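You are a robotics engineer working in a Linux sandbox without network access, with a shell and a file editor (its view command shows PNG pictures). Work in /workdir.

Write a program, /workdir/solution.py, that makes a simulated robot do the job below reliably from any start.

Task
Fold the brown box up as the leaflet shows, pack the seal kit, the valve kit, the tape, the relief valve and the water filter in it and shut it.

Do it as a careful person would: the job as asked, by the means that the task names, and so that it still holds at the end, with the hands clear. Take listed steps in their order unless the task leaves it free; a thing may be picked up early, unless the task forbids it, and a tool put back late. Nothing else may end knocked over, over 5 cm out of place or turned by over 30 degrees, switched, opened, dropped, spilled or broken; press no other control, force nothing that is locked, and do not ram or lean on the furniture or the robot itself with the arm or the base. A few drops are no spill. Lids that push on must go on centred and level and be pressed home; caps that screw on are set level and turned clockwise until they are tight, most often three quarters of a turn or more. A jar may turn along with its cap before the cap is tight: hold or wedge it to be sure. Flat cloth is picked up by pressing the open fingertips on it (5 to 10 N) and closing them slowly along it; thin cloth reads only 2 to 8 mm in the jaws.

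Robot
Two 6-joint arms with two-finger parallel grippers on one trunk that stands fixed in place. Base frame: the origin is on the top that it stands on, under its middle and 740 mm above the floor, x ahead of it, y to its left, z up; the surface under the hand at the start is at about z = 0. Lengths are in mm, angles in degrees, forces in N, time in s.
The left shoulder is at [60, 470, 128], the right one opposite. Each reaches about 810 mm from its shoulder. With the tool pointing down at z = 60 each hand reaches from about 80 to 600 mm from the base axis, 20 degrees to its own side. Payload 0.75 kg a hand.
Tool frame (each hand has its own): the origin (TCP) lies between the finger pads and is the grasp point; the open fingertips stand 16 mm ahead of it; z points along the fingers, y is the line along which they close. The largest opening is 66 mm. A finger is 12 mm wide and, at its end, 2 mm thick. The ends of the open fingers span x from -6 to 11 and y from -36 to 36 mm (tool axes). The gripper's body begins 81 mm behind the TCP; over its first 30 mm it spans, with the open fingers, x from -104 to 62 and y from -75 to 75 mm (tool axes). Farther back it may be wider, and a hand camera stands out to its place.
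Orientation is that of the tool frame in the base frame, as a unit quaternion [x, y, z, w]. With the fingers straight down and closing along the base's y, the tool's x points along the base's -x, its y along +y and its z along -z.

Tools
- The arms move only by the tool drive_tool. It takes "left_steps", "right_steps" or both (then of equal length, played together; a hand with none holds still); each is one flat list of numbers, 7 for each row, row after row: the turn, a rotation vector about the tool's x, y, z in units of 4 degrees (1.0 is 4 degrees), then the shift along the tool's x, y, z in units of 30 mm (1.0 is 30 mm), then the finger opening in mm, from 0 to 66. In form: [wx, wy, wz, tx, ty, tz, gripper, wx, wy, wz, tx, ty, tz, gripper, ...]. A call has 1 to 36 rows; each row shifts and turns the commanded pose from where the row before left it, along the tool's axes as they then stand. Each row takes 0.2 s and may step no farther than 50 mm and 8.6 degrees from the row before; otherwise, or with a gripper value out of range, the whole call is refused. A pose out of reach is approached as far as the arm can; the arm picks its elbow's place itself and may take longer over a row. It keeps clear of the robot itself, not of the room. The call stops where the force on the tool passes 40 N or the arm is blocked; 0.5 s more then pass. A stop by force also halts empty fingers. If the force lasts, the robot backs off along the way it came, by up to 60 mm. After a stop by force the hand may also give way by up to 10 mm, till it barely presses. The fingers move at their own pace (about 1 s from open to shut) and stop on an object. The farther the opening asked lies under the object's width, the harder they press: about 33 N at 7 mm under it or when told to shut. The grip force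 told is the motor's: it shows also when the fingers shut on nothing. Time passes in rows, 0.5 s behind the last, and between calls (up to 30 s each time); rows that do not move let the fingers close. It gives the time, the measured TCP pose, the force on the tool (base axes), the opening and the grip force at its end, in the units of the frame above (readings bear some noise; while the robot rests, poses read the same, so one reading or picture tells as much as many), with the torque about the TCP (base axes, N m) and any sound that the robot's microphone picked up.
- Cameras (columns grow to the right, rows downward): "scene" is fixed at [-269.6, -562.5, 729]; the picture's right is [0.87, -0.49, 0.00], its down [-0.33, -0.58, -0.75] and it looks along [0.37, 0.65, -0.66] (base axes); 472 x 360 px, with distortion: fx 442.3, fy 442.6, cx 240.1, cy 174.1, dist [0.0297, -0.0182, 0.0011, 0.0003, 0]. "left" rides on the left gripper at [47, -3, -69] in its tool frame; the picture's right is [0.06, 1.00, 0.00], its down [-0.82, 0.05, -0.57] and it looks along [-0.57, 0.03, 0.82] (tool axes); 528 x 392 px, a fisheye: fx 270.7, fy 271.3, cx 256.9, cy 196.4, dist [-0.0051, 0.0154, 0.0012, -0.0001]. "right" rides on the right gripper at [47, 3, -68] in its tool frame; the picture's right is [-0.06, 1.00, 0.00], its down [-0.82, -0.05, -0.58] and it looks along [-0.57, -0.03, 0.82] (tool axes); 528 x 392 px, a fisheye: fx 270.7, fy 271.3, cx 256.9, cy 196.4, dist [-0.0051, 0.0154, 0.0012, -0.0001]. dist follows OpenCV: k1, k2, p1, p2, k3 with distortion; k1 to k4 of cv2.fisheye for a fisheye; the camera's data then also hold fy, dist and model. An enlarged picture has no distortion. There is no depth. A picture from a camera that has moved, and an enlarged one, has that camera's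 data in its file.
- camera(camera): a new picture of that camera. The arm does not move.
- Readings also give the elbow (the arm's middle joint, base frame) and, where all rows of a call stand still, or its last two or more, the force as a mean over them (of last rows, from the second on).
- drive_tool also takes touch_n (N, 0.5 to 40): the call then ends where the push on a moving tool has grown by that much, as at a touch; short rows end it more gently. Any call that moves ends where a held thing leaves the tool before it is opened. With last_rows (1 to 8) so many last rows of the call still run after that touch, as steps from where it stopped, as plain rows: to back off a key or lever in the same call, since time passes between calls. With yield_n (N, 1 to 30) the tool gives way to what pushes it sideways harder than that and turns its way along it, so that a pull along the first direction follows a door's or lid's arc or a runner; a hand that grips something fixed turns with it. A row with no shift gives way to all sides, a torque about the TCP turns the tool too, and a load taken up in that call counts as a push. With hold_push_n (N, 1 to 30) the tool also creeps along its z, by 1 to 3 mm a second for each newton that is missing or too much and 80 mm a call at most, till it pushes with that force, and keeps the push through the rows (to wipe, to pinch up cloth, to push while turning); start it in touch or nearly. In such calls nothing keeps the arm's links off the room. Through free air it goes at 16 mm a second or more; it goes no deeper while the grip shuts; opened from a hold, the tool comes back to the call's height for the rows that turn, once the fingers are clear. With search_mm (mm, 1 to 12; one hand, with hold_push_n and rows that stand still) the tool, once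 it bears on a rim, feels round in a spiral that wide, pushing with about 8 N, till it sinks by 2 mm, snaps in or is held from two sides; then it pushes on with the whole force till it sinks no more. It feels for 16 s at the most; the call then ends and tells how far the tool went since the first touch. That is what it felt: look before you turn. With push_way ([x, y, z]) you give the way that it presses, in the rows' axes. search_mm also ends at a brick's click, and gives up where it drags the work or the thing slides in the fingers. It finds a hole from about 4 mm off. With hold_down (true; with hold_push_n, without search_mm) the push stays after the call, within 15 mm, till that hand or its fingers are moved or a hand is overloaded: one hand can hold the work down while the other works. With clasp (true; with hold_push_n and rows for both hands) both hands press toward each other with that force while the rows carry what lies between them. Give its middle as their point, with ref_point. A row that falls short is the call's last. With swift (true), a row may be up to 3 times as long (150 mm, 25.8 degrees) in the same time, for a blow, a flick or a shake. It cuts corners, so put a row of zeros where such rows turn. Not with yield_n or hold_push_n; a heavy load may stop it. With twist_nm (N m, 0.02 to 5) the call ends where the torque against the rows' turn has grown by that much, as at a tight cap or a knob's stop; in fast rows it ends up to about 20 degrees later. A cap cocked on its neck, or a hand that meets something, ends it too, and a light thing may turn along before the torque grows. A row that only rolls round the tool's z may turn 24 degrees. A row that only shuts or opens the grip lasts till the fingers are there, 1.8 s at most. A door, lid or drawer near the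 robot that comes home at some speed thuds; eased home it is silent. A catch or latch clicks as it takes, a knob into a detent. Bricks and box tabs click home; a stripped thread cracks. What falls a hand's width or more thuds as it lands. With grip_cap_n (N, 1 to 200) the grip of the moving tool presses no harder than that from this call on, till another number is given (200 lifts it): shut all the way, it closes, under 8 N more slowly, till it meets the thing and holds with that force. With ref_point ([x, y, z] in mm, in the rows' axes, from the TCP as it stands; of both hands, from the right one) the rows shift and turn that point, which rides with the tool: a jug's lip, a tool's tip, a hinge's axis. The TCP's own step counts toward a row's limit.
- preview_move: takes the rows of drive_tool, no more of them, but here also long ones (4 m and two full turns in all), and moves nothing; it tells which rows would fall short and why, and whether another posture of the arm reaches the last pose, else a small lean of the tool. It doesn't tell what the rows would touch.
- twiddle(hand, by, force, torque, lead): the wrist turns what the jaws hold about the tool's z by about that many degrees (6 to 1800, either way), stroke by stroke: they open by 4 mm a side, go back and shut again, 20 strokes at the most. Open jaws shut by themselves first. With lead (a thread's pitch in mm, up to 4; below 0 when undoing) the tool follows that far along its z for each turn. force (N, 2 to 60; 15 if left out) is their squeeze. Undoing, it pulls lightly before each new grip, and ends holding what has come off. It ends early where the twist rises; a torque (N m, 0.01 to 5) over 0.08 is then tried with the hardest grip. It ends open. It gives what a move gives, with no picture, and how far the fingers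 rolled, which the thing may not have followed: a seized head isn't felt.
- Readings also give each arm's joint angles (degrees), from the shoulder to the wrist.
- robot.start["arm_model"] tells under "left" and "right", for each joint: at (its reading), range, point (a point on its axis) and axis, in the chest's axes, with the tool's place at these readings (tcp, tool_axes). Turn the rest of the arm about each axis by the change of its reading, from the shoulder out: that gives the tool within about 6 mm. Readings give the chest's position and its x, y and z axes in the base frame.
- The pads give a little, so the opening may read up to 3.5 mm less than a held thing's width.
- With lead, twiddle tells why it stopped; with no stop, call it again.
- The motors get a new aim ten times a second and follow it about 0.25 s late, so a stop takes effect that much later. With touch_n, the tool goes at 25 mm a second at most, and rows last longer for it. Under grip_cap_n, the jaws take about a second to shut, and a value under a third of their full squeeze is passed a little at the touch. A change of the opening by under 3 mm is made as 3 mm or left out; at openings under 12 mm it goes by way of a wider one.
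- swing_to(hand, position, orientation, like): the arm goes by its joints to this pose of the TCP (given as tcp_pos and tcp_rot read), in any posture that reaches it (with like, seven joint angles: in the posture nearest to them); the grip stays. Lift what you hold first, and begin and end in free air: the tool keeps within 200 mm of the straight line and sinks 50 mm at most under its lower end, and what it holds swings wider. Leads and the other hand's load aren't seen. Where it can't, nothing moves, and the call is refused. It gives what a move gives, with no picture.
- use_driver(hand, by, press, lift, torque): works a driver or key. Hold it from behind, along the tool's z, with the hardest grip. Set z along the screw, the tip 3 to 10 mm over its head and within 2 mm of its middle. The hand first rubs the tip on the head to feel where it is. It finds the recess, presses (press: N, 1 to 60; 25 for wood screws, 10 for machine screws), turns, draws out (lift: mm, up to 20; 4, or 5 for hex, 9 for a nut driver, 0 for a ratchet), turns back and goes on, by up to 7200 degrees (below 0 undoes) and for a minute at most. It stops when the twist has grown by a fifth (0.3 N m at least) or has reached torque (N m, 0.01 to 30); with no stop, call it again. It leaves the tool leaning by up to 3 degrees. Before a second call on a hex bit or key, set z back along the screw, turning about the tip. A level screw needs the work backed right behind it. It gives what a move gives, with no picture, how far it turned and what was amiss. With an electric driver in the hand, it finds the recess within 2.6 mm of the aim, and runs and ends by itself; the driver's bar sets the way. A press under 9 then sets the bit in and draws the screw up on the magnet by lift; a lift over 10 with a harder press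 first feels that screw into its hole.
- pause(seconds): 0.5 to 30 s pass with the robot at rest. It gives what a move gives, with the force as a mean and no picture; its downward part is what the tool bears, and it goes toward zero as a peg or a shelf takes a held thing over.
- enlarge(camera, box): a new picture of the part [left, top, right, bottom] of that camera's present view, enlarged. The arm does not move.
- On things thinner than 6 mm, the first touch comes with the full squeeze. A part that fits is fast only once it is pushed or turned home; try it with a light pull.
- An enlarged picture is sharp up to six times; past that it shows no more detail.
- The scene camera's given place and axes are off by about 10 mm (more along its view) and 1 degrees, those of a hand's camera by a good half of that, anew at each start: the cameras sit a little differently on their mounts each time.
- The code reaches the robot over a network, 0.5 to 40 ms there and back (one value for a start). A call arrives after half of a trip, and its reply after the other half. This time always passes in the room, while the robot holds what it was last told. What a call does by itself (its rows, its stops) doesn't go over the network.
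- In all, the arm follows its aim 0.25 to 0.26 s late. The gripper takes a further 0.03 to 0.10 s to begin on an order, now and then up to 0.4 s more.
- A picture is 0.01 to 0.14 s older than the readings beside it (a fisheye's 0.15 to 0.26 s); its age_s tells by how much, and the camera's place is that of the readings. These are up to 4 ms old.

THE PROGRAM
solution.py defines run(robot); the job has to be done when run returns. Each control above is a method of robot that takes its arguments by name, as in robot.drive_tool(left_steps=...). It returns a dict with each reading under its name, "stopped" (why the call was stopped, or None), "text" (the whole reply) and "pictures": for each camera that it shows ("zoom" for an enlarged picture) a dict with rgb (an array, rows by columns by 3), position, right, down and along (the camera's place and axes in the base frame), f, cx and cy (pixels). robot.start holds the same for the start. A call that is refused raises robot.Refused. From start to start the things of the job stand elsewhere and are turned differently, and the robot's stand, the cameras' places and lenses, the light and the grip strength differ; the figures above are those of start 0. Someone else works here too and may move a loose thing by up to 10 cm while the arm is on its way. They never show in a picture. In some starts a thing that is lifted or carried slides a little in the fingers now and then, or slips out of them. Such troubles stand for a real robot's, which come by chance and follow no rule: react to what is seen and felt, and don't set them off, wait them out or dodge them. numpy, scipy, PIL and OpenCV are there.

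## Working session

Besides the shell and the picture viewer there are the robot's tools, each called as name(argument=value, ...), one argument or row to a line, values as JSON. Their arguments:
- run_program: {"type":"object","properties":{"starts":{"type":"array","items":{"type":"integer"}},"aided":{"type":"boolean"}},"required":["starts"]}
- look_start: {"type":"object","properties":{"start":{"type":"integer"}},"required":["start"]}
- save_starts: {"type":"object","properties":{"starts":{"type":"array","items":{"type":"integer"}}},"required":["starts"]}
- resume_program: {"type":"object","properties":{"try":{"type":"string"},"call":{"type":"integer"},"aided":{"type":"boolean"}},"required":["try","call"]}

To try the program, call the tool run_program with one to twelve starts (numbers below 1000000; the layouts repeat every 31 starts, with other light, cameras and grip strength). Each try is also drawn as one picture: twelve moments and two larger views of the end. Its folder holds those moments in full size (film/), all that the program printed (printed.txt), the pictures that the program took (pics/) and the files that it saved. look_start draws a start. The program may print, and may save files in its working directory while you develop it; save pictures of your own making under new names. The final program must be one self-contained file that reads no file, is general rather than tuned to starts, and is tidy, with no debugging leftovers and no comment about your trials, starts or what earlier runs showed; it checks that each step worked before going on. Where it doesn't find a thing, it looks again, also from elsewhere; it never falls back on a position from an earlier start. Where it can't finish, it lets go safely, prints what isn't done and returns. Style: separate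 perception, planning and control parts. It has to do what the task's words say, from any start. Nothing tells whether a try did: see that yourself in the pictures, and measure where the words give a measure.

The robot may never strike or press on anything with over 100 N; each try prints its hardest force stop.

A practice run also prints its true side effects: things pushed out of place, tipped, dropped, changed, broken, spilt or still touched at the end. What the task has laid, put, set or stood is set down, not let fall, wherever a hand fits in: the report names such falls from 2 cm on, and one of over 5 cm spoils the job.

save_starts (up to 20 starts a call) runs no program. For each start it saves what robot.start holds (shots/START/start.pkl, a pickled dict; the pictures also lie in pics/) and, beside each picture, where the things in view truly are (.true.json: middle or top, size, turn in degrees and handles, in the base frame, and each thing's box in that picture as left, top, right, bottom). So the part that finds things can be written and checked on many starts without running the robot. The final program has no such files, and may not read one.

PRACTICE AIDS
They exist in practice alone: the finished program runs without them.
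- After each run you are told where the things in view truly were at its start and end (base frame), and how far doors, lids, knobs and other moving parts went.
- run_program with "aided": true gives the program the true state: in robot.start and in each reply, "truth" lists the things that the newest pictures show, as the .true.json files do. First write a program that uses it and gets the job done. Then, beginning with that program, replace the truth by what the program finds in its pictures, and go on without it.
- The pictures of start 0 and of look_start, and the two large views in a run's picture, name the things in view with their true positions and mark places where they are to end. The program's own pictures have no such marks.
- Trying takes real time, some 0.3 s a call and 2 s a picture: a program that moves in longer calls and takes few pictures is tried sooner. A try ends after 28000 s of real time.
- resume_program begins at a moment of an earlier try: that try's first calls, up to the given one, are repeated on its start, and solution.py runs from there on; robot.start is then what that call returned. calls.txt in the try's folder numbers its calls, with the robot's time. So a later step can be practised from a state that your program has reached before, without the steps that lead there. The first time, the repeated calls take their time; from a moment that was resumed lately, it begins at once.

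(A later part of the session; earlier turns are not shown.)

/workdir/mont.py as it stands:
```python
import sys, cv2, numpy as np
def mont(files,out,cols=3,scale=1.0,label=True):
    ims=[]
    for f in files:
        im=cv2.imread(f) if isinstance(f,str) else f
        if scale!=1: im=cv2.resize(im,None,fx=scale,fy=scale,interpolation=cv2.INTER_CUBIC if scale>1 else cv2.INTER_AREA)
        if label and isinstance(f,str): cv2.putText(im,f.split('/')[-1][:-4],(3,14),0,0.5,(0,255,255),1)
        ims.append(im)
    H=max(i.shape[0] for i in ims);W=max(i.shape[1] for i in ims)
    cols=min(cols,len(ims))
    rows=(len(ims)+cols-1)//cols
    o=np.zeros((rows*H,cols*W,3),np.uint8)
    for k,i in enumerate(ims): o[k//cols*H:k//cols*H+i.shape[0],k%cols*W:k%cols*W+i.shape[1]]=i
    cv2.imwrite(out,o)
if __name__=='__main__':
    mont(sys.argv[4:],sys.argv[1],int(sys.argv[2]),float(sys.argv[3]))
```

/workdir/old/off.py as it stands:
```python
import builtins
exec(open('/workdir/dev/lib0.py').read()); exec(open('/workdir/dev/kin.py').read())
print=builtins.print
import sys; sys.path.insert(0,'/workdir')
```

```bash
cd /workdir && cat src/f_control.py src/g_cell.py
```

```text
# ======================================================================================
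# Control
# ======================================================================================

class Link:
    """The calls to the robot, and its latest readings."""

    def __init__(self, robot):
        self.robot = robot
        self.readings = robot.start

    def call(self, name, **arguments):
        try:
            reply = getattr(self.robot, name)(**arguments)
        except self.robot.Refused as refusal:
            raise Trouble(f"{name} was refused: {refusal}") from refusal
        if "left_tcp_pos" in reply:
            self.readings = reply
        return reply


class Arm:
    """Moves one hand to true poses, allowing for the errors, sag and friction of its soft joints."""

    WEIGHTS = vec(22.7, 14.2, 9.4, -1.7)                # N, to go with Kinematics.weight_levers
    SAG = vec(0, 0.14, 0.11, 0.3, 0.3, 0)               # degrees for each N m of weight
    GIVE = vec(0.7, 0.125, 0.135, 0.4, 0.8, 3.0)        # degrees for each N m of push
    LAG = vec(0.28, 0.38, 0.55, 0.18, 0.15, 0.35)       # degrees that friction holds a joint back
    LOADED_LAG = vec(0, 0.035, 0, 0, 0, 0)              # the same for each N m of weight

    def __init__(self, link, hand):
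        self.link, self.hand = link, hand
        start = link.readings
        self.kinematics = Kinematics(start["arm_model"][hand], vec(*start["chest position"]))
        self.errors = ArmErrors()
        tcp, tool = self.read_pose()
        camera = View(hand, start["pictures"][hand])
        self.mount = (camera.position - tcp) @ tool, tool.T @ camera.axes
        self.gap = OPEN
        self.restart()

    def restart(self):
        """Takes the arm as it stands. What the robot now holds as its command is known roughly only."""
        self.q = self.joints()
        self.aim = self.pose()
        self.lead, self.bias = np.zeros(6), np.zeros(6)
        self.commanded = self.command(self.q, ZERO, TIP)
        self.in_step = False

    def read(self, name):
        return self.link.readings[f"{self.hand}_{name}"]

    def read_pose(self):
        return vec(*self.read("tcp_pos")), Rotation.from_quat(self.read("tcp_rot")).as_matrix()

    def read_joints(self):
        rounded = np.array(self.read("joint angles"))[Kinematics.REAL_JOINTS] * self.kinematics.signs
        return self.kinematics.inverse(*self.read_pose(), rounded)

    def joints(self):
        return self.read_joints() + self.errors.joints

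    def aim_of(self, q, contact=TIP):
        tcp, tool = self.kinematics.forward(q)
        return Aim(tcp + self.errors.base + tool @ contact, tool, contact=contact)

    def pose(self, contact=TIP):
        """Where the hand truly is."""
        return self.aim_of(self.joints(), contact)

    def miss(self):
        """From the last aim to where its point truly is."""
        return self.pose(self.aim.contact).point - self.aim.point

    def joints_for(self, aims, near=None):
        return self.kinematics.inverse(np.array([aim.tcp for aim in aims]) - self.errors.base,
                                       np.array([aim.tool for aim in aims]), near)

    def balls(self, q=None, gap=None):
        centres, radii = arm_balls(self.kinematics, self.joints() if q is None else q,
                                   self.read("finger_gap") if gap is None else gap)
        return centres + self.errors.base, radii

    def command(self, q, force, contact):
        """The pose to ask for so that the joints come to rest at q and push with the force."""
        weight = self.kinematics.weight_levers(q) @ self.WEIGHTS
        return self.kinematics.forward(
            q - self.errors.joints - self.bias - self.SAG * weight
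            + self.lead * (self.LAG + self.LOADED_LAG * np.abs(weight))
            + self.GIVE * self.kinematics.torques(q, contact, force))

    def advance(self, q, aim):
        """Takes one small step as commanded; gives its shift and turn in the tool's former axes."""
        self.lead = np.clip(self.lead + (q - self.q) / 0.08, -1, 1)
        self.q, self.aim = q, aim
        self.gap = self.gap if aim.gap is None else aim.gap
        (tcp, tool), self.commanded = self.commanded, self.command(q, aim.force, aim.contact)
        return (self.commanded[0] - tcp) @ tool, to_rotvec(tool.T @ self.commanded[1])

    def steps_along(self, aims, speed=60.0):
        """Steps that run straight from aim to aim at so many mm a second."""
        steps, last = [], self.aim
        for aim in aims:
            start = last.tcp + last.tool @ aim.contact
            twist = to_rotvec(last.tool.T @ aim.tool)
            pace = aim.speed or speed
            count = 1 + int(max(np.linalg.norm(aim.point - start) / (0.2 * pace),
                                np.linalg.norm(twist) / min(7.0, 0.3 * pace),
                                np.linalg.norm(aim.force - last.force) / 6))
            for share in np.arange(1, count + 1) / count:
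                steps.append(replace(aim, point=start + share * (aim.point - start),
                                     tool=last.tool @ from_rotvec(share * twist),
                                     force=last.force + share * (aim.force - last.force)))
            last = aim
        joints = self.joints_for(steps, self.q)
        if self.kinematics.room(joints).min() < min(0, self.kinematics.room(self.q)) - 1:
            raise Trouble(f"the {self.hand} arm does not reach")
        return list(zip(joints, steps))

    def steps_through(self, way, gap=None):
        """Steps that run through a list of joint angles, easing in and out."""
        way = np.array(way)
        change = np.abs(np.diff(way, axis=0))
        length = np.r_[0, np.cumsum(np.linalg.norm(change / vec(4.5, 5, 7, 8, 9, 8), axis=1) + 1e-6)]
        pace = np.ones(int(length[-1]) + 3)
        pace[[0, -2, -1]] = 0.5, 0.6, 0.25
        along = np.cumsum(pace) / pace.sum() * length[-1]
        joints = np.array([np.interp(along, length, way[:, k]) for k in range(6)]).T
        return [(q, replace(self.aim_of(q), gap=gap)) for q in joints]

    def follow(self, aims, speed=60.0, rest=0, **options):
        return play({self: self.steps_along(aims, speed)}, rest, **options)

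    def shift(self, by, speed=60.0, rest=0, **changes):
        return self.follow([self.aim.moved(by, **changes)], speed, rest)

    def grip(self, gap, **options):
        """Moves the fingers only; gives the opening that they come to."""
        play({self: [(self.q, replace(self.aim, gap=gap))]}, **options)
        return self.read("finger_gap")

    def trim(self):
        """In free air: takes what the joints are still off by into all further commands."""
        off = self.joints() - self.q
        self.bias = np.clip(self.bias + 0.8 * off, -1.5, 1.5)
        self.q = self.joints()

    def swing(self, q):
        """Goes there by the robot's own joint move, after which its command is known exactly."""
        self.lead, self.bias = np.sign(q - self.q), np.zeros(6)
        tcp, tool = self.command(q, ZERO, TIP)
        like = np.insert(q * self.kinematics.signs, 2, 0)
        reply = self.link.call("swing_to", hand=self.hand, position=tcp.tolist(), like=like.tolist(),
                               orientation=Rotation.from_matrix(tool).as_quat().tolist())
        self.q, self.aim, self.commanded, self.in_step = q, self.aim_of(q), (tcp, tool), True
        if reply["stopped"]:
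            self.restart()
            raise Trouble(reply["stopped"])


def play(steps, rest=0, **options):
    """Runs steps for one arm or for both together, then so many still rows; gives the replies' text."""
    link = next(iter(steps)).link
    rows = {arm: [] for arm in steps}
    for index in range(max(map(len, steps.values())) + rest):
        moves = {arm: arm.advance(*own[min(index, len(own) - 1)]) for arm, own in steps.items()}
        parts = 1 + int(max(max(np.linalg.norm(shift) / 48, np.linalg.norm(twist) / 8.4)
                            for shift, twist in moves.values()))
        for arm, (shift, twist) in moves.items():
            rows[arm] += [[*(twist / parts / 4), *(shift / parts / 30 @ from_rotvec(twist * k / parts)), arm.gap]
                          for k in range(parts)]
    text = ""
    for first in range(0, max(map(len, rows.values())), 36):
        batch = {f"{arm.hand}_steps": np.ravel(own[first:first + 36]).tolist() for arm, own in rows.items()}
        reply = link.call("drive_tool", **batch, **options)
        text += reply["text"]
        if reply["stopped"] or "out of reach" in reply["text"]:
            for arm in rows:
                arm.restart()
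            raise Trouble(reply["stopped"] or "a move fell short")
    return text


class Cell:
    """Both arms, the cameras and what is known of the table."""

    def __init__(self, robot):
        self.link = Link(robot)
        self.arms = {hand: Arm(self.link, hand) for hand in ("left", "right")}
        self.room = Room([arm.kinematics.shoulder for arm in self.arms.values()])
        self.colour = CardColour()
        self.scene = View("scene", robot.start["pictures"]["scene"])

    @property
    def box(self):
        return self.room.box

    def other(self, arm):
        return self.arms["left" if arm.hand == "right" else "right"]

    def assess(self, arm, motions, boxes=None, spared=()):
        return Planner(arm, self.room).assess(motions, boxes or [self.box], spared)

    def travel(self, goals):
        """Takes one arm or both through free air to their aims: together if they can, else in turn."""
        joints = {arm: arm.joints_for([aim])[0] for arm, aim in goals.items()}
        gaps = {arm: max(arm.read("finger_gap"), aim.gap or 0) for arm, aim in goals.items()}

        def steps(arm, other_balls=None):
            way = Planner(arm, self.room, other_balls).route(joints[arm], gaps[arm])
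            return way and arm.steps_through(way, goals[arm].gap)

        for arm in goals:
            arm.bias = np.zeros(6)
        if len(goals) == 2:
            both = {arm: steps(arm) for arm in goals}
            if all(both.values()) and self.pass_freely(both, gaps):
                play(both)
                return
        for first in goals:
            second = self.other(first)
            plan = {first: steps(first, second.balls())}
            if plan[first] and second in goals:
                plan[second] = steps(second, first.balls(joints[first], gaps[first]))
            if all(plan.values()):
                for arm, own in plan.items():
                    play({arm: own})
                return
        raise Trouble("an arm has no free way")

    @staticmethod
    def pass_freely(steps, gaps):
        apart = []
        for index in range(max(map(len, steps.values()))):
            (centres, radii), (other_centres, other_radii) = (
                arm.balls(own[min(index, len(own) - 1)][0], gaps[arm]) for arm, own in steps.items())
            apart.append((cdist(centres, other_centres) - radii[:, None] - other_radii).min())
        return min(apart) > max(8, min(35, apart[0] - 2, apart[-1] - 2))

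    def look(self, arm):
        """A picture by the hand's camera, with that camera's true place."""
        view = View(arm.hand, self.link.call("camera", camera=arm.hand)["pictures"][arm.hand])
        view.joints = arm.read_joints()
        view.position, view.axes = arm.errors.camera_place(arm.kinematics, view)
        view.hands = self.hand_balls()
        return view

    def wait(self, seconds=0.5):
        return self.link.call("pause", seconds=seconds)["text"]

    def hand_balls(self):
        return tuple(np.concatenate(parts) for parts in zip(*(arm.balls() for arm in self.arms.values())))

    def zoom(self, point, width):
        """An enlarged picture by the scene camera of so many mm round a point."""
        scene = self.scene
        half = vec(0.5, 0.38) * width * scene.focal / np.linalg.norm(point - scene.position)
        size = vec(*scene.rgb.shape[1::-1])
        middle = np.clip(scene.project(point), np.minimum(half, size / 2), np.maximum(size - half, size / 2))
        corners = np.r_[np.maximum(middle - half, 0), np.minimum(middle + half, size)]
        reply = self.link.call("enlarge", camera="scene", box=corners.astype(int).tolist())
        view = View("scene", reply["pictures"]["zoom"])
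        view.position, view.axes = scene.position, scene.axes @ scene.told[1].T @ view.axes
        view.hands = self.hand_balls()
        return view

    def resting(self, arm):
        """The open hand high and drawn back to its own side."""
        toward = self.box.at(0, 0, 0) - arm.kinematics.shoulder
        return replace(arm.aim_of(vec(0.8 * atan2(toward[1], toward[0]), -28, 108, 0, 85, 0)), gap=OPEN)

    def rest(self):
        self.travel({arm: self.resting(arm) for arm in self.arms.values()})

    def find_blank(self):
        box, seen = search_blank(self.scene, self.colour, vec(120, 0), 320, range(0, 360, 6))
        self.colour.learn(self.scene, box)
        box, seen = search_blank(self.scene, self.colour, vec(box.x, box.y), 40, box.yaw + np.arange(-6, 7, 2))
        self.room.box, _ = fit_box([self.scene], box, self.colour, {"x": 10, "y": 10, "yaw": 3}, (6, 3))
        self.back, self.front = sorted(self.arms.values(), key=lambda arm: -box.local(arm.kinematics.shoulder)[1])

    def calibrate(self):
        """Learns the errors of arms and cameras from pictures of the flat blank."""
        postures = []
        for arm, end in ((self.back, 1), (self.front, -1)):
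            targets = [self.box.at(x, end * y, 0) for x in (-110, 0, 110) for y in (-30, 60, 130)]
            postures.append(spread_out(Planner(arm, self.room).lookouts(arm.mount, targets, (170, 260), 900), 5))
        views = []
        for pair in zip(*postures):
            goals = {arm: arm.aim_of(q) for arm, q in zip((self.back, self.front), pair)}
            crowded = Planner(self.back, self.room, self.front.balls(pair[1])).clearance(pair[0], OPEN)[0] < 40
            for lookers in ([[arm] for arm in goals] if crowded else [goals]):
                try:
                    self.travel({arm: goals[arm] if arm in lookers else self.resting(arm) for arm in goals})
                except Trouble:
                    continue
                self.wait()
                views += [self.look(arm) for arm in lookers]
        errors = {}
        for hand, arm in self.arms.items():
            shift, contrast = camera_shift([view for view in views if view.camera == hand], arm.mount)
            errors[hand] = ArmErrors(np.r_[np.zeros(9), shift, ZERO])
        for view in views:
            view.position, view.axes = errors[view.camera].camera_place(self.arms[view.camera].kinematics, view)
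        sightings = [(view, align_view(view, self.box, self.colour)) for view in views]
        errors, self.room.box, miss = fit_arm_errors(
            {hand: arm.kinematics for hand, arm in self.arms.items()},
            [(view, edges) for view, edges in sightings if len(edges[0]) > 50], errors, self.box)
        note("calib", [len(edges[0]) for _, edges in sightings], round(miss, 2))
        for hand, arm in self.arms.items():
            arm.errors = errors[hand]
        self.rest()
        self.scene = View("scene", self.link.call("camera", camera="scene")["pictures"]["scene"])
        self.scene.hands = self.hand_balls()
        align_view(self.scene, self.box, self.colour)

    def measure(self, doubtful=(), loose=(), slack=5.0):
        """Looks with all cameras where the box is. `doubtful` creases may stand at any angle."""
        self.wait()
        views = [self.look(arm) for arm in self.arms.values()] + [self.zoom(self.box.at(0, 30, 30), 560)]
        box = self.box
        for name in doubtful:
            box = scan_crease(views, box, self.colour, name, range(0, 121, 4))
        spreads = {"x": slack, "y": slack, "yaw": slack / 2.5, **dict.fromkeys([*doubtful, *loose], 5.0)}
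        self.room.box, _ = fit_box(views, box, self.colour, spreads)
```

```bash
cd /workdir && cat src/h_job.py dev/dbg.py dev/e.py dry.py mk.sh log.sh last.sh
```

```text
# ======================================================================================
# The job
# ======================================================================================

class Job:
    """The steps of the leaflet, the packing and the shutting."""

    def __init__(self, cell):
        self.cell = cell
        self.mirror = np.sign(cell.back.kinematics.shoulder[1])
        self.far, self.near = ("right", "left") if self.mirror > 0 else ("left", "right")
        self.set = 0.58         # share of a held fold that stays

    @property
    def box(self):
        return self.cell.box

    def expect(self, angles):
        self.cell.room.box = self.box.folded(angles)

    def station(self, x, y, yaw):
        """The box at a place that is given as for a lid that points to the robot's left."""
        yaw = self.box.yaw + wrap(90 - self.mirror * (90 - yaw) - self.box.yaw)
        return replace(self.box, x=x, y=self.mirror * y, yaw=yaw)

    def take_stand(self, folder, styles, motion, panel, spots, boxes, spared):
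        """Brings one hand over the start of a motion and the other over a spot to hold the box by."""
        cell, holder = self.cell, self.cell.other(folder)
        holds = pressing_aims(boxes[0], panel, spots, holder.kinematics.shoulder)
        motions = [motion(style) for style in styles]
        chosen, hold = best_pair(cell.assess(folder, motions, boxes[:1]),
                                 cell.assess(holder, [[aim] for aim in holds], boxes, spared))
        cell.travel({folder: motions[chosen][0], holder: holds[hold].moved(20 * Z)})
        folder.trim()
        holder.trim()
        return styles[chosen], holds[hold]

    def hold(self, holder, aim, press):
        holder.follow([aim.moved(3 * Z), aim.moved(ZERO, speed=20), aim.moved(ZERO, force=-press * Z)])

    def work(self, folder, aims, speed=60.0):
        """Moves the folding hand while the holding hand leans against its push."""
        holder = self.cell.other(folder)
        steps = folder.steps_along(aims, speed)
        against = [(holder.q, replace(holder.aim, force=holder.aim.force * Z - aim.force * vec(0.55, 0.55, 0)))
                   for _, aim in steps]
        return play({folder: steps, holder: against})

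    def withdraw(self, heights):
        """Lifts hands straight up to the given heights."""
        play({arm: arm.steps_along([arm.aim.moved(ZERO), arm.aim.moved(max(0, z - arm.aim.point[2]) * Z)], 100)
              for arm, z in heights.items()})

    def lift_edge(self, folder, aims):
        """Runs `lifting_aims` at the height at which the finger feels the table, and lets go."""
        folder.follow([aims[0].moved(5 * Z), aims[0]])
        level = np.clip(folder.miss()[2], -2, 3) * Z
        show(folder, "down")
        self.work(folder, [replace(aims[1], point=aims[1].point + level)])
        show(folder, "push")
        self.work(folder, [replace(aim, point=aim.point + level) for aim in aims[2:]])
        show(folder, "lift")
        self.work(folder, [folder.aim.moved(ZERO), folder.aim.moved(22 * unit(aims[0].point - aims[1].point))])

    def overfold(self, folder, aims, seconds=6.0):
        """Runs a fold, holds it until it has set and backs off along the same way."""
        self.work(folder, aims)
        show(folder, "over")
        if np.linalg.norm(folder.miss()) > 2:
            folder.trim()
            self.work(folder, aims[-1:])
        self.cell.wait(seconds)
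        show(folder, "held")

    def fold_side(self, name):
        """Leaflet step 2."""
        cell, panel = self.cell, PANELS[name]
        folder, holder = cell.back, cell.front

        def lifting(style):
            return lifting_aims(self.box, name, name, *style, height=33, squeeze=20)

        def motion(style):
            return [lifting(style)[0].moved(25 * Z)] + lifting(style)[::4] + folding_aims(self.box, name, *style, 132)[::3]

        spots = [panel.spot(-inside, along, CARD) for inside in (105, 120, 135, 150) for along in (-15, 0, 15)]
        style, hold = self.take_stand(folder, list(itertools.product((0, -15, 15), (1, -1))), motion, "base", spots,
                                      [self.box, self.box.folded({name: 132})], [])
        self.hold(holder, hold, 28)
        cell.measure()
        for _ in range(6):
            if self.box.angles[name] < 7:
                self.lift_edge(folder, lifting(style))
                self.expect({name: 14})
            else:
                aims = folding_aims(self.box, name, *style, 132)
                outward = self.box.axes @ vec(*panel.outward, 0)
                folder.follow([aims[0].moved(12 * outward + 12 * Z)], rest=3)
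                self.overfold(folder, [aims[0].moved(7 * outward)] + aims)
                self.expect({name: self.set * 132})
                self.work(folder, [aim.moved(4 * outward) for aim in folding_aims(self.box, name, *style, 132)[::-3]]
                          + [folding_aims(self.box, name, *style, 132)[0].moved(12 * outward + 30 * Z)], 90)
            cell.measure([name])
            if self.box.angles[name] > 62:
                self.withdraw({holder: 25, folder: 75})
                return
        raise Trouble(f"the {name} does not stand")

    def fold_ear(self, name):
        """Leaflet step 3."""
        cell = self.cell
        folder, holder = cell.back, cell.front
        tools = [posture(roll, lean, toward) for roll in range(0, 360, 30)
                 for lean, toward in [(0, 0)] + [(18, toward) for toward in range(0, 360, 45)]]

        def motion(tool):
            aims = ear_aims(self.box, name, tool, 140)
            return [aims[0].moved(30 * Z)] + aims[::3]

        spots = [vec(x, y, CARD) for x in (-45, -20, 0, 20, 45) for y in (-55, -20, 15, 50)]
        standing = [other for other in HINGES if "side" in other or "ear" in other]
        tool, hold = self.take_stand(folder, tools, motion, "base", spots,
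                                     [self.box, self.box.folded({name: 140})], standing)
        self.hold(holder, hold, 14)
        angle = 82 / self.set
        for _ in range(3):
            aims = ear_aims(self.box, name, tool, angle)
            self.overfold(folder, [aims[0].moved(30 * Z)] + aims, 5.0)
            self.work(folder, [aim.moved(ZERO) for aim in aims[:3:-1]] + [aims[4].moved(35 * Z)], 90)
            self.expect({name: 82})
            cell.measure([name], [PANELS[name].parent])
            if self.box.angles[name] > 70:
                self.withdraw({holder: 25})
                return
            angle = min(160, angle + (82 - self.box.angles[name]) / self.set)
        raise Trouble(f"the {name} does not stay in")

    def slide(self, wall, *places):
        """Takes the box by a standing wall and slides it through the places."""
        cell, arm, box = self.cell, self.cell.back, self.box
        grips = pinching_aims(box, wall, (0, -30, 30), 22)
        motions = [[grip.moved(-45 * grip.tool[:, 2]), grip] + [carried(grip, box, there) for there in places]
                   for grip in grips]
        merits = cell.assess(arm, motions)[0]
        above, grip, *way = motions[merits.argmax()]
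        note("slide", round(merits.max(), 1))
        cell.travel({arm: above, cell.front: cell.resting(cell.front)})
        arm.trim()
        arm.follow([grip])
        arm.grip(0)
        show(arm, "grip")
        arm.follow([aim.moved(2 * Z, gap=0) for aim in (grip, *way)], 70)
        show(arm, "slid")
        arm.grip(grip.gap)
        cell.room.box = places[-1]
        arm.shift(-45 * arm.aim.tool[:, 2], 100)
        cell.measure([], [wall], 8)

    def stand_walls(self):
        self.fold_side(f"{self.far} side")
        checkpoint(self.cell, "side1")
        walls = [name for name in HINGES if "side" in name or "ear" in name]
        self.slide(f"{self.far} side", berth(self.cell.room, self.station(70, 180, -3), walls))
        self.fold_side(f"{self.near} side")
        checkpoint(self.cell, "side2")
        for name in (f"{self.near} front ear", f"{self.near} back ear", f"{self.far} back ear", f"{self.far} front ear"):
            self.fold_ear(name)
        checkpoint(self.cell, "ears")

import pickle,time,os,traceback,builtins
np.set_printoptions(precision=1,suppress=True,linewidth=200)
T={}; LOG=[]; CALLS=[0]; CELL=[None]; PICS=[]; SEEN=[]
def note(*a):
    with open('out.txt','a') as f: builtins.print(*a,file=f)
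def _truth(r):
    if 'truth' in r: SEEN[:]=[t['name'].replace('brown box ','') for t in r['truth']]
    for t in r.get('truth',[]): T[t['name'].replace('brown box ','')]=t
_call=Link.call
def _dcall(self,name,**k):
    r=_call(self,name,**k); CALLS[0]+=1; _truth(r); c=CELL[0]
    if 'left_tcp_pos' in r:
        extra=[l for l in r['text'].split('\n') if l and not l.startswith(('time','left_','right_','chest','left joints','right joints','stops so far'))]
        if extra: note('  !',[e[:230] for e in extra])
        if c and name=='drive_tool': LOG.append({h:(a.read_joints(),a.kinematics.inverse(*a.commanded,a.q),a.lead.copy(),a.aim.force,a.kinematics.weight_levers(a.q),len(k.get(h+'_steps',[]))//7,a.read('wrist_force')) for h,a in c.arms.items()})
    return r
Link.call=_dcall
def _wrapview(f):
    def g(self,*a,**k):
        v=f(self,*a,**k); d=dict(v.__dict__); d['rgb']=np.round(v.rgb).astype(np.uint8); b=self.room.box
        PICS.append((d,(b.x,b.y,b.yaw,dict(b.angles)),dict(T),list(SEEN),CALLS[0])); return v
    return g
Cell.look=_wrapview(Cell.look); Cell.zoom=_wrapview(Cell.zoom)
NAMES={'front':'front wall','rim':'wall top','inner':'inner wall','back':'back wall','flap':'lid flap','left wing':'left lid wing','right wing':'right lid wing'}
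def true_angles(): return {n:T[NAMES.get(n,n)]['now'] for n in HINGES if NAMES.get(n,n) in T}
def true_box():
    b=T['brown box']; return Box(*b['centre'][:2],b['yaw']).folded(true_angles())
def short(n): return ''.join(w[0] for w in n.split()) if ' ' in n else n
def state():
    if 'brown box' not in T: return ''
    b=T['brown box']
    return f"[{b['centre'][0]:.0f} {b['centre'][1]:.0f} {b['yaw']:.0f}"+(f" t{b['tilt']}" if b.get('tilt') else '')+"] "+' '.join(f"{short(n)}{'=' if NAMES.get(n,n) in SEEN else '~'}{a:.0f}" for n,a in true_angles().items() if abs(a)>.5)
def show(arm,tag='',only=None):
    c=CELL[0]; B=c.box; s=state()
    if only: s=' '.join(w for w in s.split() if w[0] in '[-0123456789t' or w.replace('~','=').split('=')[0] in only.split())
    f=lambda v:' '.join(f'{x:.1f}' for x in v)
    note(f"{str(tag):6} #{CALLS[0]} {arm.hand[0]} ({f(B.local(arm.pose(arm.aim.contact).point))}) e({f(arm.miss()@B.axes)}) F({' '.join(f'{x:.0f}' for x in vec(*arm.read('wrist_force'))@B.axes)}) g{arm.read('finger_gap'):.0f}",s)
def key(r): return '_'.join(f'{v:.0f}' for v in r['left_tcp_pos']+r['right_tcp_pos'])
def _plain(o):
    if type(o).__module__==Box.__module__: return {'__c':type(o).__name__,'d':{k:_plain(v) for k,v in o.__dict__.items() if k not in('link','front','back','frames')}}
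    if isinstance(o,dict): return {k:_plain(v) for k,v in o.items()}
    if isinstance(o,list): return [_plain(v) for v in o]
    return o
def _live(o):
    if isinstance(o,dict) and '__c' in o:
        x=object.__new__(globals()[o['__c']]); x.__dict__.update({k:_live(v) for k,v in o['d'].items()}); return x
    if isinstance(o,dict): return {k:_live(v) for k,v in o.items()}
    if isinstance(o,list): return [_live(v) for v in o]
    return o
def checkpoint(c,name):
    r=c.link.call('pause',seconds=0.5); note('CHECKPOINT',name,'call',CALLS[0],'t',r['time'],state())
    os.makedirs('/tmp/ck',exist_ok=True)
    pickle.dump((name,CALLS[0],_plain(c),c.front.hand,dict(T),np.r_[r['left_tcp_pos'],r['right_tcp_pos'],r['time']]),open(f"/tmp/ck/{r['time']:.1f}_{key(r)}.pkl",'wb'))
def restore(robot):
    import glob
    r=robot.start; k=np.r_[r['time'],r['left_tcp_pos'],r['right_tcp_pos']]
    f=min(glob.glob('/tmp/ck/*.pkl'),key=lambda f:np.abs(np.array([float(x) for x in f[8:-4].split('_')])-k).sum()-1e-6*os.path.getmtime(f))
    name,CALLS[0],p,fh,t,_=pickle.load(open(f,'rb')); T.update(t); c=_live(p); c.link=Link(robot)
    for a in c.arms.values(): a.link=c.link
    c.front=c.arms[fh]; c.back=c.other(c.front); note('RESUMED',name,f,k); return c,name
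def aided_room(c):
    for n,a in(('box leaflet','leaflet'),('spares board','board')):
        if n in T: setattr(c.room,a,Placed(*T[n]['centre'][:2],T[n]['yaw']))
    if c.room.leaflet is None and abs(wrap(c.box.yaw))<90: c.room.leaflet=Placed(385,85,-90)
def run(robot):
    t=time.time(); _truth(robot.start)
    try:
        if robot.start['time']<1: c,name=Cell(robot),None
        else: c,name=restore(robot)
        CELL[0]=c; exp(c,name)
    except Exception: note('EXC',' < '.join(f'{f.name}:{f.lineno}' for f in traceback.extract_tb(__import__('sys').exc_info()[2])[::-1]),traceback.format_exc().strip().split(chr(10))[-1])
    finally:
        pickle.dump((LOG,PICS),open('log.pkl','wb')); note('real',round(time.time()-t),'cpu',round(time.process_time()),state())
def setup(c):
    c.find_blank(); aided_room(c)
    for a in c.arms.values(): a.swing(Planner(a,c.room).raised(a.q,30))
    c.rest()
    c.zoom(vec(200,0,0),1500); aided_room(c)
    c.calibrate(); aided_room(c); c.off=vec(c.box.x,c.box.y,c.box.yaw)-vec(*T['brown box']['centre'][:2],T['brown box']['yaw'])
    checkpoint(c,'cal')
def inst():
    if 'DRY' in globals(): return int(os.environ.get('I',0))
    for i in range(99):
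        try: os.mkdir(f'/tmp/inst/{i}'); note('instance',i); return i
        except FileExistsError: pass
_measure=Cell.measure
USE_TRUTH=True
def _dmeasure(c,doubtful=(),loose=(),*a,**k):
    if 'DRY' in globals(): return
    r=_measure(c,doubtful,loose,*a,**k); b=c.box; ta=true_angles()
    d=vec(b.x,b.y,b.yaw)-vec(*T['brown box']['centre'][:2],T['brown box']['yaw'])-c.off; d[2]=wrap(d[2])
    note(f"meas #{CALLS[0]} t{c.link.readings['time']:.0f}",d,*[f"{short(n)} {b.angles[n]:.0f}/{ta.get(n,-99):.0f}" for n in (*doubtful,*loose)])
    bad={n:ta[n] for n in (*doubtful,*loose) if NAMES.get(n,n) in SEEN and abs(ta[n]-b.angles[n])>6}
    if USE_TRUTH and bad: note('  BAD',bad); c.room.box=b.folded(bad)
    return r
Cell.measure=_dmeasure
def exp(c,at):
    if at is None: setup(c)
    Job(c).stand_walls()
import sys,os
exec(open('/workdir/dev/off.py').read())
exec(compile(open('/workdir/solution.py').read(),'/workdir/solution.py','exec'))
os.makedirs('/tmp/dry',exist_ok=True); os.chdir('/tmp/dry')
class R:
    class Refused(Exception): pass
    def __init__(s,st):
        s.start=st; s.r=dict(st); s.K={h:Kinematics(st['arm_model'][h],vec(*st['chest position'])) for h in('left','right')}; s.c={}
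    def put(s,h,p,Rm,q=None):
        K=s.K[h]; s.c[h]=p,Rm; q=K.inverse(p,Rm,np.array(q or s.r[h+'_joint angles'])[K.REAL_JOINTS]*K.signs); q=q+Arm.SAG*(K.weight_levers(q)@Arm.WEIGHTS); p,Rm=K.forward(q)
        s.r[h+'_tcp_pos']=list(p); s.r[h+'_tcp_rot']=list(Rotation.from_matrix(Rm).as_quat()); s.r[h+'_joint angles']=list(np.insert(q*K.signs,2,0))
    def out(s,t=0): s.r['time']+=t+.5; return dict(s.r,text='',stopped=None)
    def drive_tool(s,**k):
        n=0
        for h in('left','right'):
            for i,w in enumerate(np.reshape(k.get(h+'_steps',[]),(-1,7))):
                assert np.linalg.norm(w[:3])*4<8.6 and np.linalg.norm(w[3:6])*30<50
                p,Rm=s.c[h]; s.put(h,p+Rm@w[3:6]*30,Rm@from_rotvec(w[:3]*4)); s.r[h+'_finger_gap']=w[6]; n=i+1
        return s.out(n*.2)
    def swing_to(s,hand,position,orientation,like=None):
        s.put(hand,np.array(position),Rotation.from_quat(orientation).as_matrix(),like); return s.out(1)
    def pause(s,**k): return s.out()
    def camera(s,camera): return {'pictures':s.start['pictures']}
    def enlarge(s,**k): return {'pictures':{'zoom':s.start['pictures']['scene']}}
def _cal(c): c.room.box=true_box()
Cell.calibrate=_cal
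checkpoint=lambda c,n: note('CHECKPOINT',n,round(c.link.readings['time']))
DRY=True
for n in sys.argv[1:]:
    st,tr=shot(n); st['truth']=list(tr.values()); T.clear(); open('out.txt','w'); run(R(st))
    print('==',n,''.join(l[:200] for l in open('out.txt') if ' #' not in l or os.environ.get('V'))[-int(os.environ.get('L',1500)):])
cd /workdir; cat src/*.py dev/dbg.py dev/e.py > solution.py; rm -rf /tmp/inst; mkdir -m 777 /tmp/inst
#!/bin/bash
# prints out.txt of every start of the newest run (or run $1)
cd /workdir; n=${1:-$(ls runs | tail -1 | cut -d_ -f1)}; date +%H:%M
for d in runs/${n}_*; do echo "### $d"; grep -v -E "${X:-^calib}" $d/out.txt | grep -E "${G:-.}" | cut -c1-${W:-170} | tail -${N:-60}; done
#!/bin/bash
# usage: last.sh cols scale  -> prints log of the newest run and makes view/a.png
d=$(ls -d /workdir/runs/* | tail -1); echo $d $(date +%H:%M); cut -c1-${W:-220} $(find $d -name out.txt) | tail -${N:-60}
f=$(ls $d/pics/*.png | grep -v /000_ | tail -${P:-12}); [ -n "$f" ] && python3 /workdir/mont.py /workdir/view/a.png ${1:-3} ${2:-1} $f
```

```bash
cd /workdir && cat src/c_perception.py dev/off.py sub.py
```

```text
# ======================================================================================
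# Perception
# ======================================================================================

class View:
    """A picture with its camera. `axes` holds the picture's right, down and along as columns."""

    def __init__(self, camera, picture):
        self.camera = camera
        self.rgb = cv2.GaussianBlur(np.asarray(picture["rgb"], np.float32), (0, 0), 0.7)
        self.position = np.array(picture["position"], float)
        self.axes = np.array([picture["right"], picture["down"], picture["along"]], float).T
        self.told = self.position, self.axes
        self.focal = vec(picture["f"], picture.get("fy", picture["f"]))
        self.centre = vec(picture["cx"], picture["cy"])
        self.fisheye = picture.get("model") == "fisheye"
        self.distortion = picture.get("dist", np.zeros(5))
        self.joints = None                          # of the arm that carries the camera, as read
        self.hands = np.empty((0, 3)), np.empty(0)  # balls that may hide things

    def project(self, points, place=None):
        position, axes = place or (self.position, self.axes)
        seen = (points - position) @ axes
        k = self.distortion
        if self.fisheye:
            radius = np.hypot(seen[..., :1], seen[..., 1:2]) + 1e-9
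            angle = np.arctan2(radius, seen[..., 2:])
            flat = seen[..., :2] / radius * angle * np.polyval([k[3], k[2], k[1], k[0], 1], angle ** 2)
        else:
            flat = np.clip(seen[..., :2] / np.maximum(seen[..., 2:], 1.0), -1.1, 1.1)
            r2 = (flat ** 2).sum(-1, keepdims=True)
            skew = vec(k[3], k[2])
            flat = flat * (np.polyval([k[4], k[1], k[0], 1], r2) + 2 * (flat @ skew)[..., None]) + r2 * skew
        return flat * self.focal + self.centre

    def covers(self, pixels, margin=0):
        height, width = self.rgb.shape[:2]
        return ((pixels >= margin) & (pixels <= vec(width, height) - 1 - margin)).all(-1)

    def colours(self, pixels):
        """Colours at a two-dimensional array of pixels."""
        return cv2.remap(self.rgb, pixels.astype(np.float32), None, cv2.INTER_LINEAR)

    def behind_hands(self, points, margin=2.0):
        centres, radii = self.hands
        centres = centres - self.position
        apart = np.linalg.norm(centres, axis=1) > radii + 12
        centres, radii = centres[apart], radii[apart]
        rays = points - self.position
        along = unit(rays) @ centres.T
        aside = (centres ** 2).sum(1) - along ** 2
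        nearer = (along > 0) & (along < np.linalg.norm(rays, axis=-1, keepdims=True) + radii)
        return (nearer & (aside < (radii + margin) ** 2)).any(-1)


def chroma(rgb):
    """Redness and warmth: the logarithms of red over green and of green over blue."""
    logs = np.log(np.maximum(rgb, 0) + 6)
    return logs[..., :2] - logs[..., 1:]


class CardColour:
    """Tells brown card from other things; learns the colour cast of each camera."""

    PLAIN = vec(0.15, 0.30)
    SPREAD = vec(0.11, 0.24)

    def __init__(self):
        self.learnt = {}

    def matches(self, view, rgb):
        off = (chroma(rgb) - self.learnt.get(view.camera, self.PLAIN)) / self.SPREAD
        return (np.abs(off).max(-1) < 1) & (rgb[..., 0] > 42)

    def learn(self, view, box):
        """Takes the colour from where the flat blank lies in the picture."""
        spots = np.array([box.at(x, y, CARD) for x in range(-90, 91, 12) for y in range(-170, 250, 12)])
        pixels = view.project(spots)
        rgb = view.colours(pixels[None])[0][view.covers(pixels)]
        rgb = rgb[(rgb[:, 0] > 70) & (chroma(rgb)[:, 0] > -0.05)]
        if len(rgb) > 40:
            self.learnt[view.camera] = np.median(chroma(rgb), 0)


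def table_grid(centre, reach, cell, height):
    steps = np.arange(-reach, reach + 1, cell)
    xs, ys = np.meshgrid(centre[0] + steps, centre[1] + steps)
    return np.dstack([xs, ys, np.full(xs.shape, float(height))])


def search_blank(view, colour, centre, reach, yaws):
    """The rough place of the flat blank, and the share of it that is seen there."""
    cell, half = 4, 92
    pixels = view.project(table_grid(centre, reach + half * cell, cell, CARD))
    rgb = view.colours(pixels)
    card = colour.matches(view, rgb) & (rgb[..., 0] > 70)
    evidence = np.where(card, 1.0, -1.0 * (chroma(rgb)[..., 0] < -0.15)) * view.covers(pixels)
    best = None, -1.0
    for yaw in yaws:
        shape = np.zeros((2 * half + 1,) * 2, np.uint8)
        for panel in PANELS.values():
            corners = np.array(panel.outline) @ turn(Z, yaw)[:2, :2].T / cell + half
            cv2.fillPoly(shape, [np.round(corners * 16).astype(np.int32)], 1, shift=4)
        pattern = 2.0 * shape - cv2.dilate(shape, np.ones((11, 11)))
        match = cv2.matchTemplate(evidence.astype(np.float32), pattern.astype(np.float32), cv2.TM_CCORR)
        _, score, _, place = cv2.minMaxLoc(match / shape.sum())
        if score > best[1]:
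            best = Box(*(centre[:2] + cell * vec(*place) - reach), float(yaw)), score
    return best


class Edges:
    """Sample points along the cut edges of the card, on both of its faces."""

    def __init__(self):
        rows = []
        for index, (name, panel) in enumerate(PANELS.items()):
            for outline in [panel.outline] + (SLOTS if name == "base" else []):
                for start, end in zip(np.array(outline), np.roll(outline, -1, 0)):
                    length = np.linalg.norm(end - start)
                    along = (end - start) / length
                    out = vec(along[1], -along[0])
                    out *= np.sign(outline_distance(outline, (start + end) / 2 + 0.3 * out))
                    out *= -1 if outline in SLOTS else 1
                    for way in np.linspace(2.5, length - 2.5, int(length / 5)):
                        point = start + way * along
                        if outline in SLOTS or not self.on_card(point + out):
                            rows += [(index, *point, z, *out, 0) for z in (0, CARD)]
        rows = np.array(rows)
        self.panel, self.points, self.out = rows[:, 0].astype(int), rows[:, 1:4], rows[:, 4:]

    @staticmethod
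    def on_card(point):
        return any(outline_distance(panel.outline, point) < 0 for panel in PANELS.values())

    def place(self, box, which=slice(None)):
        """The samples in the base frame, and the orientations of their panels."""
        frames = box.frames
        rotation = np.array([frames[name][0] for name in PANELS])[self.panel[which]]
        shift = np.array([frames[name][1] for name in PANELS])[self.panel[which]]
        return np.einsum("nij,nj->ni", rotation, self.points[which]) + shift, rotation

    def expect(self, view, box, wanted=True):
        """The samples that the view should show, their pixels and the outward normals there."""
        points, rotation = self.place(box)
        face = rotation[:, :, 2] * np.where(self.points[:, 2:] > 0, 1, -1)
        pixels = view.project(points)
        facing = (unit(view.position - points) * face).sum(1) > 0.12
        which = np.flatnonzero(wanted & facing & view.covers(pixels, 6))
        which = which[~view.behind_hands(points[which])]
        which = which[~behind_card(view, box, points[which], self.panel[which])]
        points, pixels = points[which], pixels[which]
        out = np.einsum("nij,nj->ni", rotation[which], self.out[which])
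        along = view.project(points + 0.5 * np.cross(out, face[which])) - pixels
        normal = unit(along[:, ::-1] * vec(1, -1))
        normal *= np.sign(((view.project(points + 0.5 * out) - pixels) * normal).sum(1))[:, None]
        return which, pixels, normal

    def find(self, view, box, colour, reach):
        return self.trace(view, self.expect(view, box), colour, reach)

    @staticmethod
    def trace(view, samples, colour, reach):
        """Those of the expected samples where card really ends within `reach` pixels, and where."""
        which, pixels, normal = samples
        if not len(which):
            return which, pixels, normal
        offsets = np.arange(-reach - 3, reach + 3.01, 0.5)
        rgb = view.colours(pixels[:, None] + offsets[:, None] * normal[:, None])
        red, redness = rgb[..., 0], chroma(rgb)[..., 0]
        fall = red[:, 5:-7] - red[:, 7:-5]
        darker = np.minimum(red[:, 9:-3], red[:, 12:]) < 0.62 * red[:, :-12]
        ends = colour.matches(view, rgb[:, :-12]) & (darker | (redness[:, :-12] - redness[:, 12:] > 0.13))
        ends &= (fall > 4) & (fall >= np.roll(fall, 1, 1)) & (fall > np.roll(fall, -1, 1))
        ends[:, [0, -1]] = False
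        found = np.flatnonzero(ends.any(1))
        best = np.where(ends[found], np.abs(offsets[6:-6]), np.inf).argmin(1)
        before, peak, after = (fall[found, best + k] for k in (-1, 0, 1))
        offset = offsets[6:-6][best] + 0.25 * (before - after) / (before - 2 * peak + after - 1e-6)
        return which[found], pixels[found] + offset[:, None] * normal[found], normal[found]


def behind_card(view, box, points, own_panel):
    hidden = np.zeros(len(points), bool)
    frames = box.frames
    for index, (name, panel) in enumerate(PANELS.items()):
        rotation, shift = frames[name]
        eye, far = (view.position - shift) @ rotation, (points - shift) @ rotation
        beyond = (far[:, 2] - CARD / 2) * -np.sign(eye[2] - CARD / 2)
        crossing = np.flatnonzero((beyond > 0) & (own_panel != index))
        share = (CARD / 2 - eye[2]) / (far[crossing, 2:] - eye[2])
        hidden[crossing] |= outline_distance(panel.outline, eye + share * (far[crossing] - eye)) < 1.0
    return hidden


EDGES = Edges()


def robust_fit(misses, guess, mean, spread, scale):
    """Gauss-Newton fit with Cauchy weights and a normal prior; gives values and their spreads."""
    values = np.array(guess, float)
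    for _ in range(2):
        miss = misses(values)
        slope = np.array([(misses(values + 0.01 * e) - miss) / 0.01 for e in np.eye(len(values))]).T
        step = np.zeros(len(values))
        for _ in range(6):
            weight = 1 / (scale ** 2 + (miss + slope @ step) ** 2) / 4
            normal = slope.T * weight @ slope + np.diag(spread ** -2.0)
            step = np.linalg.solve(normal, (mean - values) / spread ** 2 - slope.T @ (weight * miss))
        values += step
    return values, np.sqrt(np.diag(np.linalg.inv(normal)))


def edge_misses(view, box, found, place=None):
    which, pixels, normal = found
    return ((view.project(EDGES.place(box, which)[0], place) - pixels) * normal).sum(1)


def align_view(view, box, colour):
    """Moves the view's camera until the flat blank lies as pictured; gives the edges that agree."""
    colour.learn(view, box)
    rough, _ = search_blank(view, colour, vec(box.x, box.y), 72, box.yaw + np.arange(-8, 9, 2))
    rotation = turn(Z, box.yaw - rough.yaw)
    view.position = box.at(0, 0, 0) + rotation @ (view.position - rough.at(0, 0, 0))
    view.axes = rotation @ view.axes
    position, axes, change = view.position, view.axes, np.zeros(6)

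    def place(values):
        return position + values[:3], from_rotvec(values[3:]) @ axes

    for reach in (20, 12, 6, 3):
        found = EDGES.find(view, box, colour, reach)
        change, _ = robust_fit(lambda values: edge_misses(view, box, found, place(values)),
                               change, np.zeros(6), vec(20, 20, 20, 4, 4, 4), reach / 6)
        view.position, view.axes = place(change)
    agree = np.abs(edge_misses(view, box, found)) < 1.0
    return tuple(part[agree] for part in found)


def agreement(views, box, colour, panels, reach=4):
    """How many edge samples of these panels the views should show, and how many they do show."""
    indices = [list(PANELS).index(name) for name in panels]
    expected = found = 0
    for view in views:
        samples = EDGES.expect(view, box, np.isin(EDGES.panel, indices))
        expected += len(samples[0])
        found += len(EDGES.trace(view, samples, colour, reach)[0])
    return expected, found


def scan_crease(views, box, colour, name, angles):
    """The box with the crease at that one of the angles which suits the views best."""
    carried = [name]
    for other, panel in PANELS.items():
        if panel.parent in carried:
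            carried.append(other)

    def fitness(angle):
        expected, found = agreement(views, box.folded({name: angle}), colour, carried)
        return (found + 1) / (expected + 6) - abs(angle - box.angles[name]) / 1000

    return box.folded({name: float(max(angles, key=fitness))})


def fit_box(views, box, colour, spreads, reaches=(14, 7, 3)):
    """Fits the box's place and creases to the edges in the views.

    `spreads` says how far "x", "y", "yaw" and any crease may be off; the same is given back.
    """
    names = list(spreads)
    mean = np.array([box.angles[name] if name in HINGES else getattr(box, name) for name in names])

    def shaped(values):
        given = dict(zip(names, values))
        place = {name: given.pop(name) for name in names if name not in HINGES}
        return replace(box, **place).folded(given)

    def misses(values):
        return np.concatenate([edge_misses(view, shaped(values), f) for view, f in zip(views, found)])

    values = mean
    for reach in reaches:
        found = [EDGES.find(view, shaped(values), colour, reach) for view in views]
        values, left = robust_fit(misses, values, mean, np.array(list(spreads.values())), reach / 5)
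    return shaped(values), dict(zip(names, left))


def camera_shift(views, mount):
    """How far a hand's camera sits off its told place (tool axes), from where the open fingers show."""
    def border(grown):
        backs = np.linspace(1.5, 16, 6)
        one = np.array([(7.75 + 0.25 * d + grown, 1.5 + 0.41 * d, 16 - d + grown) for d in backs]
                       + [(x, -1.4 * grown, 16) for x in np.linspace(-1, 7, 6)]
                       + [(-1.75 - 0.35 * d, 0.1 * d - 1.5 * grown, 16 - d) for d in backs]) + OPEN / 2 * Y
        return np.vstack([one, one * vec(1, -1, 1)])

    brightness = np.percentile([view.rgb.max(-1) for view in views], 60, axis=0)
    light = np.clip(brightness, 25, 105).astype(np.float32)
    best = ZERO
    for step, reach, grown in ((1.5, 24, 1.0), (0.4, 2.4, 0.5), (0.1, 0.6, 0.3)):
        steps = np.arange(-reach, reach + 0.01, step)
        shifts = best + np.stack(np.meshgrid(steps, steps, steps), -1).reshape(-1, 1, 3)
        outside, inside = (cv2.remap(light, views[0].project(border(side * grown) - shifts, mount)
                                     .astype(np.float32).reshape(len(steps) ** 2, -1, 2), None, cv2.INTER_LINEAR)
                           for side in (1, -1))
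        contrast = (outside - inside).reshape(len(shifts), -1).mean(1)
        best = shifts[contrast.argmax(), 0]
    return best, contrast.max()


@dataclass(frozen=True)
class ArmErrors:
    """How an arm truly differs from its readings: joints, base, camera place and camera turn."""
    values: np.ndarray = field(default_factory=lambda: np.zeros(15))
    SPREAD = vec(1, 1, 1, 3, 3, 3, 1.5, 1.5, 1.5, 0.4, 0.4, 0.4, 0.4, 0.4, 0.4)

    @property
    def joints(self):
        return self.values[:6]

    @property
    def base(self):
        return self.values[6:9]

    def camera_place(self, kinematics, view):
        (told_tcp, tcp), (told_tool, tool) = kinematics.forward([view.joints, view.joints + self.joints])
        position, axes = view.told
        askew = tool @ from_rotvec(self.values[12:])
        from_tip = (position - told_tcp) @ told_tool + self.values[9:12] - TIP
        return tcp + self.base + tool @ TIP + askew @ from_tip, askew @ told_tool.T @ axes


def fit_arm_errors(kinematics, sightings, errors, box):
    """Refines both arms' errors and the flat blank's place from (view, edges) pairs of the hands."""
    hands = list(errors)

    def unpack(values):
        fitted = {hand: ArmErrors(values[3 + 15 * k:18 + 15 * k]) for k, hand in enumerate(hands)}
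        return fitted, Box(*values[:3])

    def misses(values):
        fitted, placed = unpack(values)
        points = EDGES.place(placed)[0]
        places = [fitted[view.camera].camera_place(kinematics[view.camera], view) for view, _ in sightings]
        return np.concatenate([((view.project(points[which], place) - pixels) * normal).sum(1)
                               for (view, (which, pixels, normal)), place in zip(sightings, places)])

    values = mean = np.r_[box.x, box.y, box.yaw, np.concatenate([errors[hand].values for hand in hands])]
    spread = np.r_[30, 30, 5, np.tile(ArmErrors.SPREAD, len(hands))]
    for scale in (10.0, 2.5, 0.7):
        values, _ = robust_fit(misses, values, mean, spread, scale)
    return (*unpack(values), np.median(np.abs(misses(values))))
import sys,glob,pickle,json,time
sys.path.insert(0,'/workdir')
from mont import mont
for _f in sorted(glob.glob('/workdir/src/*.py')): exec(compile(open(_f).read(),_f,'exec'))
np.set_printoptions(precision=1,suppress=True,linewidth=200)
def shot(n):
    st=pickle.load(open(f'/workdir/shots/{n}/start.pkl','rb')); T={}
    for f in glob.glob(f'/workdir/shots/{n}/pics/*.true.json'):
        d=json.load(open(f))
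        for t in (d if isinstance(d,list) else d['things']): T[t['name']]=t
    return st,T
def bgr(v,s=1): return cv2.resize(np.clip(v.rgb[...,::-1],0,255).astype(np.uint8),None,fx=s,fy=s,interpolation=cv2.INTER_CUBIC)
def dots(im,px,c=(0,0,255),s=1,r=1):
    for u in np.reshape(px,(-1,2)):
        if np.abs(u).max()<3000: cv2.circle(im,(int(round((u[0]+.5)*s-.5)),int(round((u[1]+.5)*s-.5))),r,c,-1)
    return im
def sub(f,a,b,n=1):
    f='/workdir/'+f; s=open(f).read(); assert a in s,(f,a); assert n==0 or s.count(a)==n,(f,a,s.count(a)); open(f,'w').write(s.replace(a,b))
```

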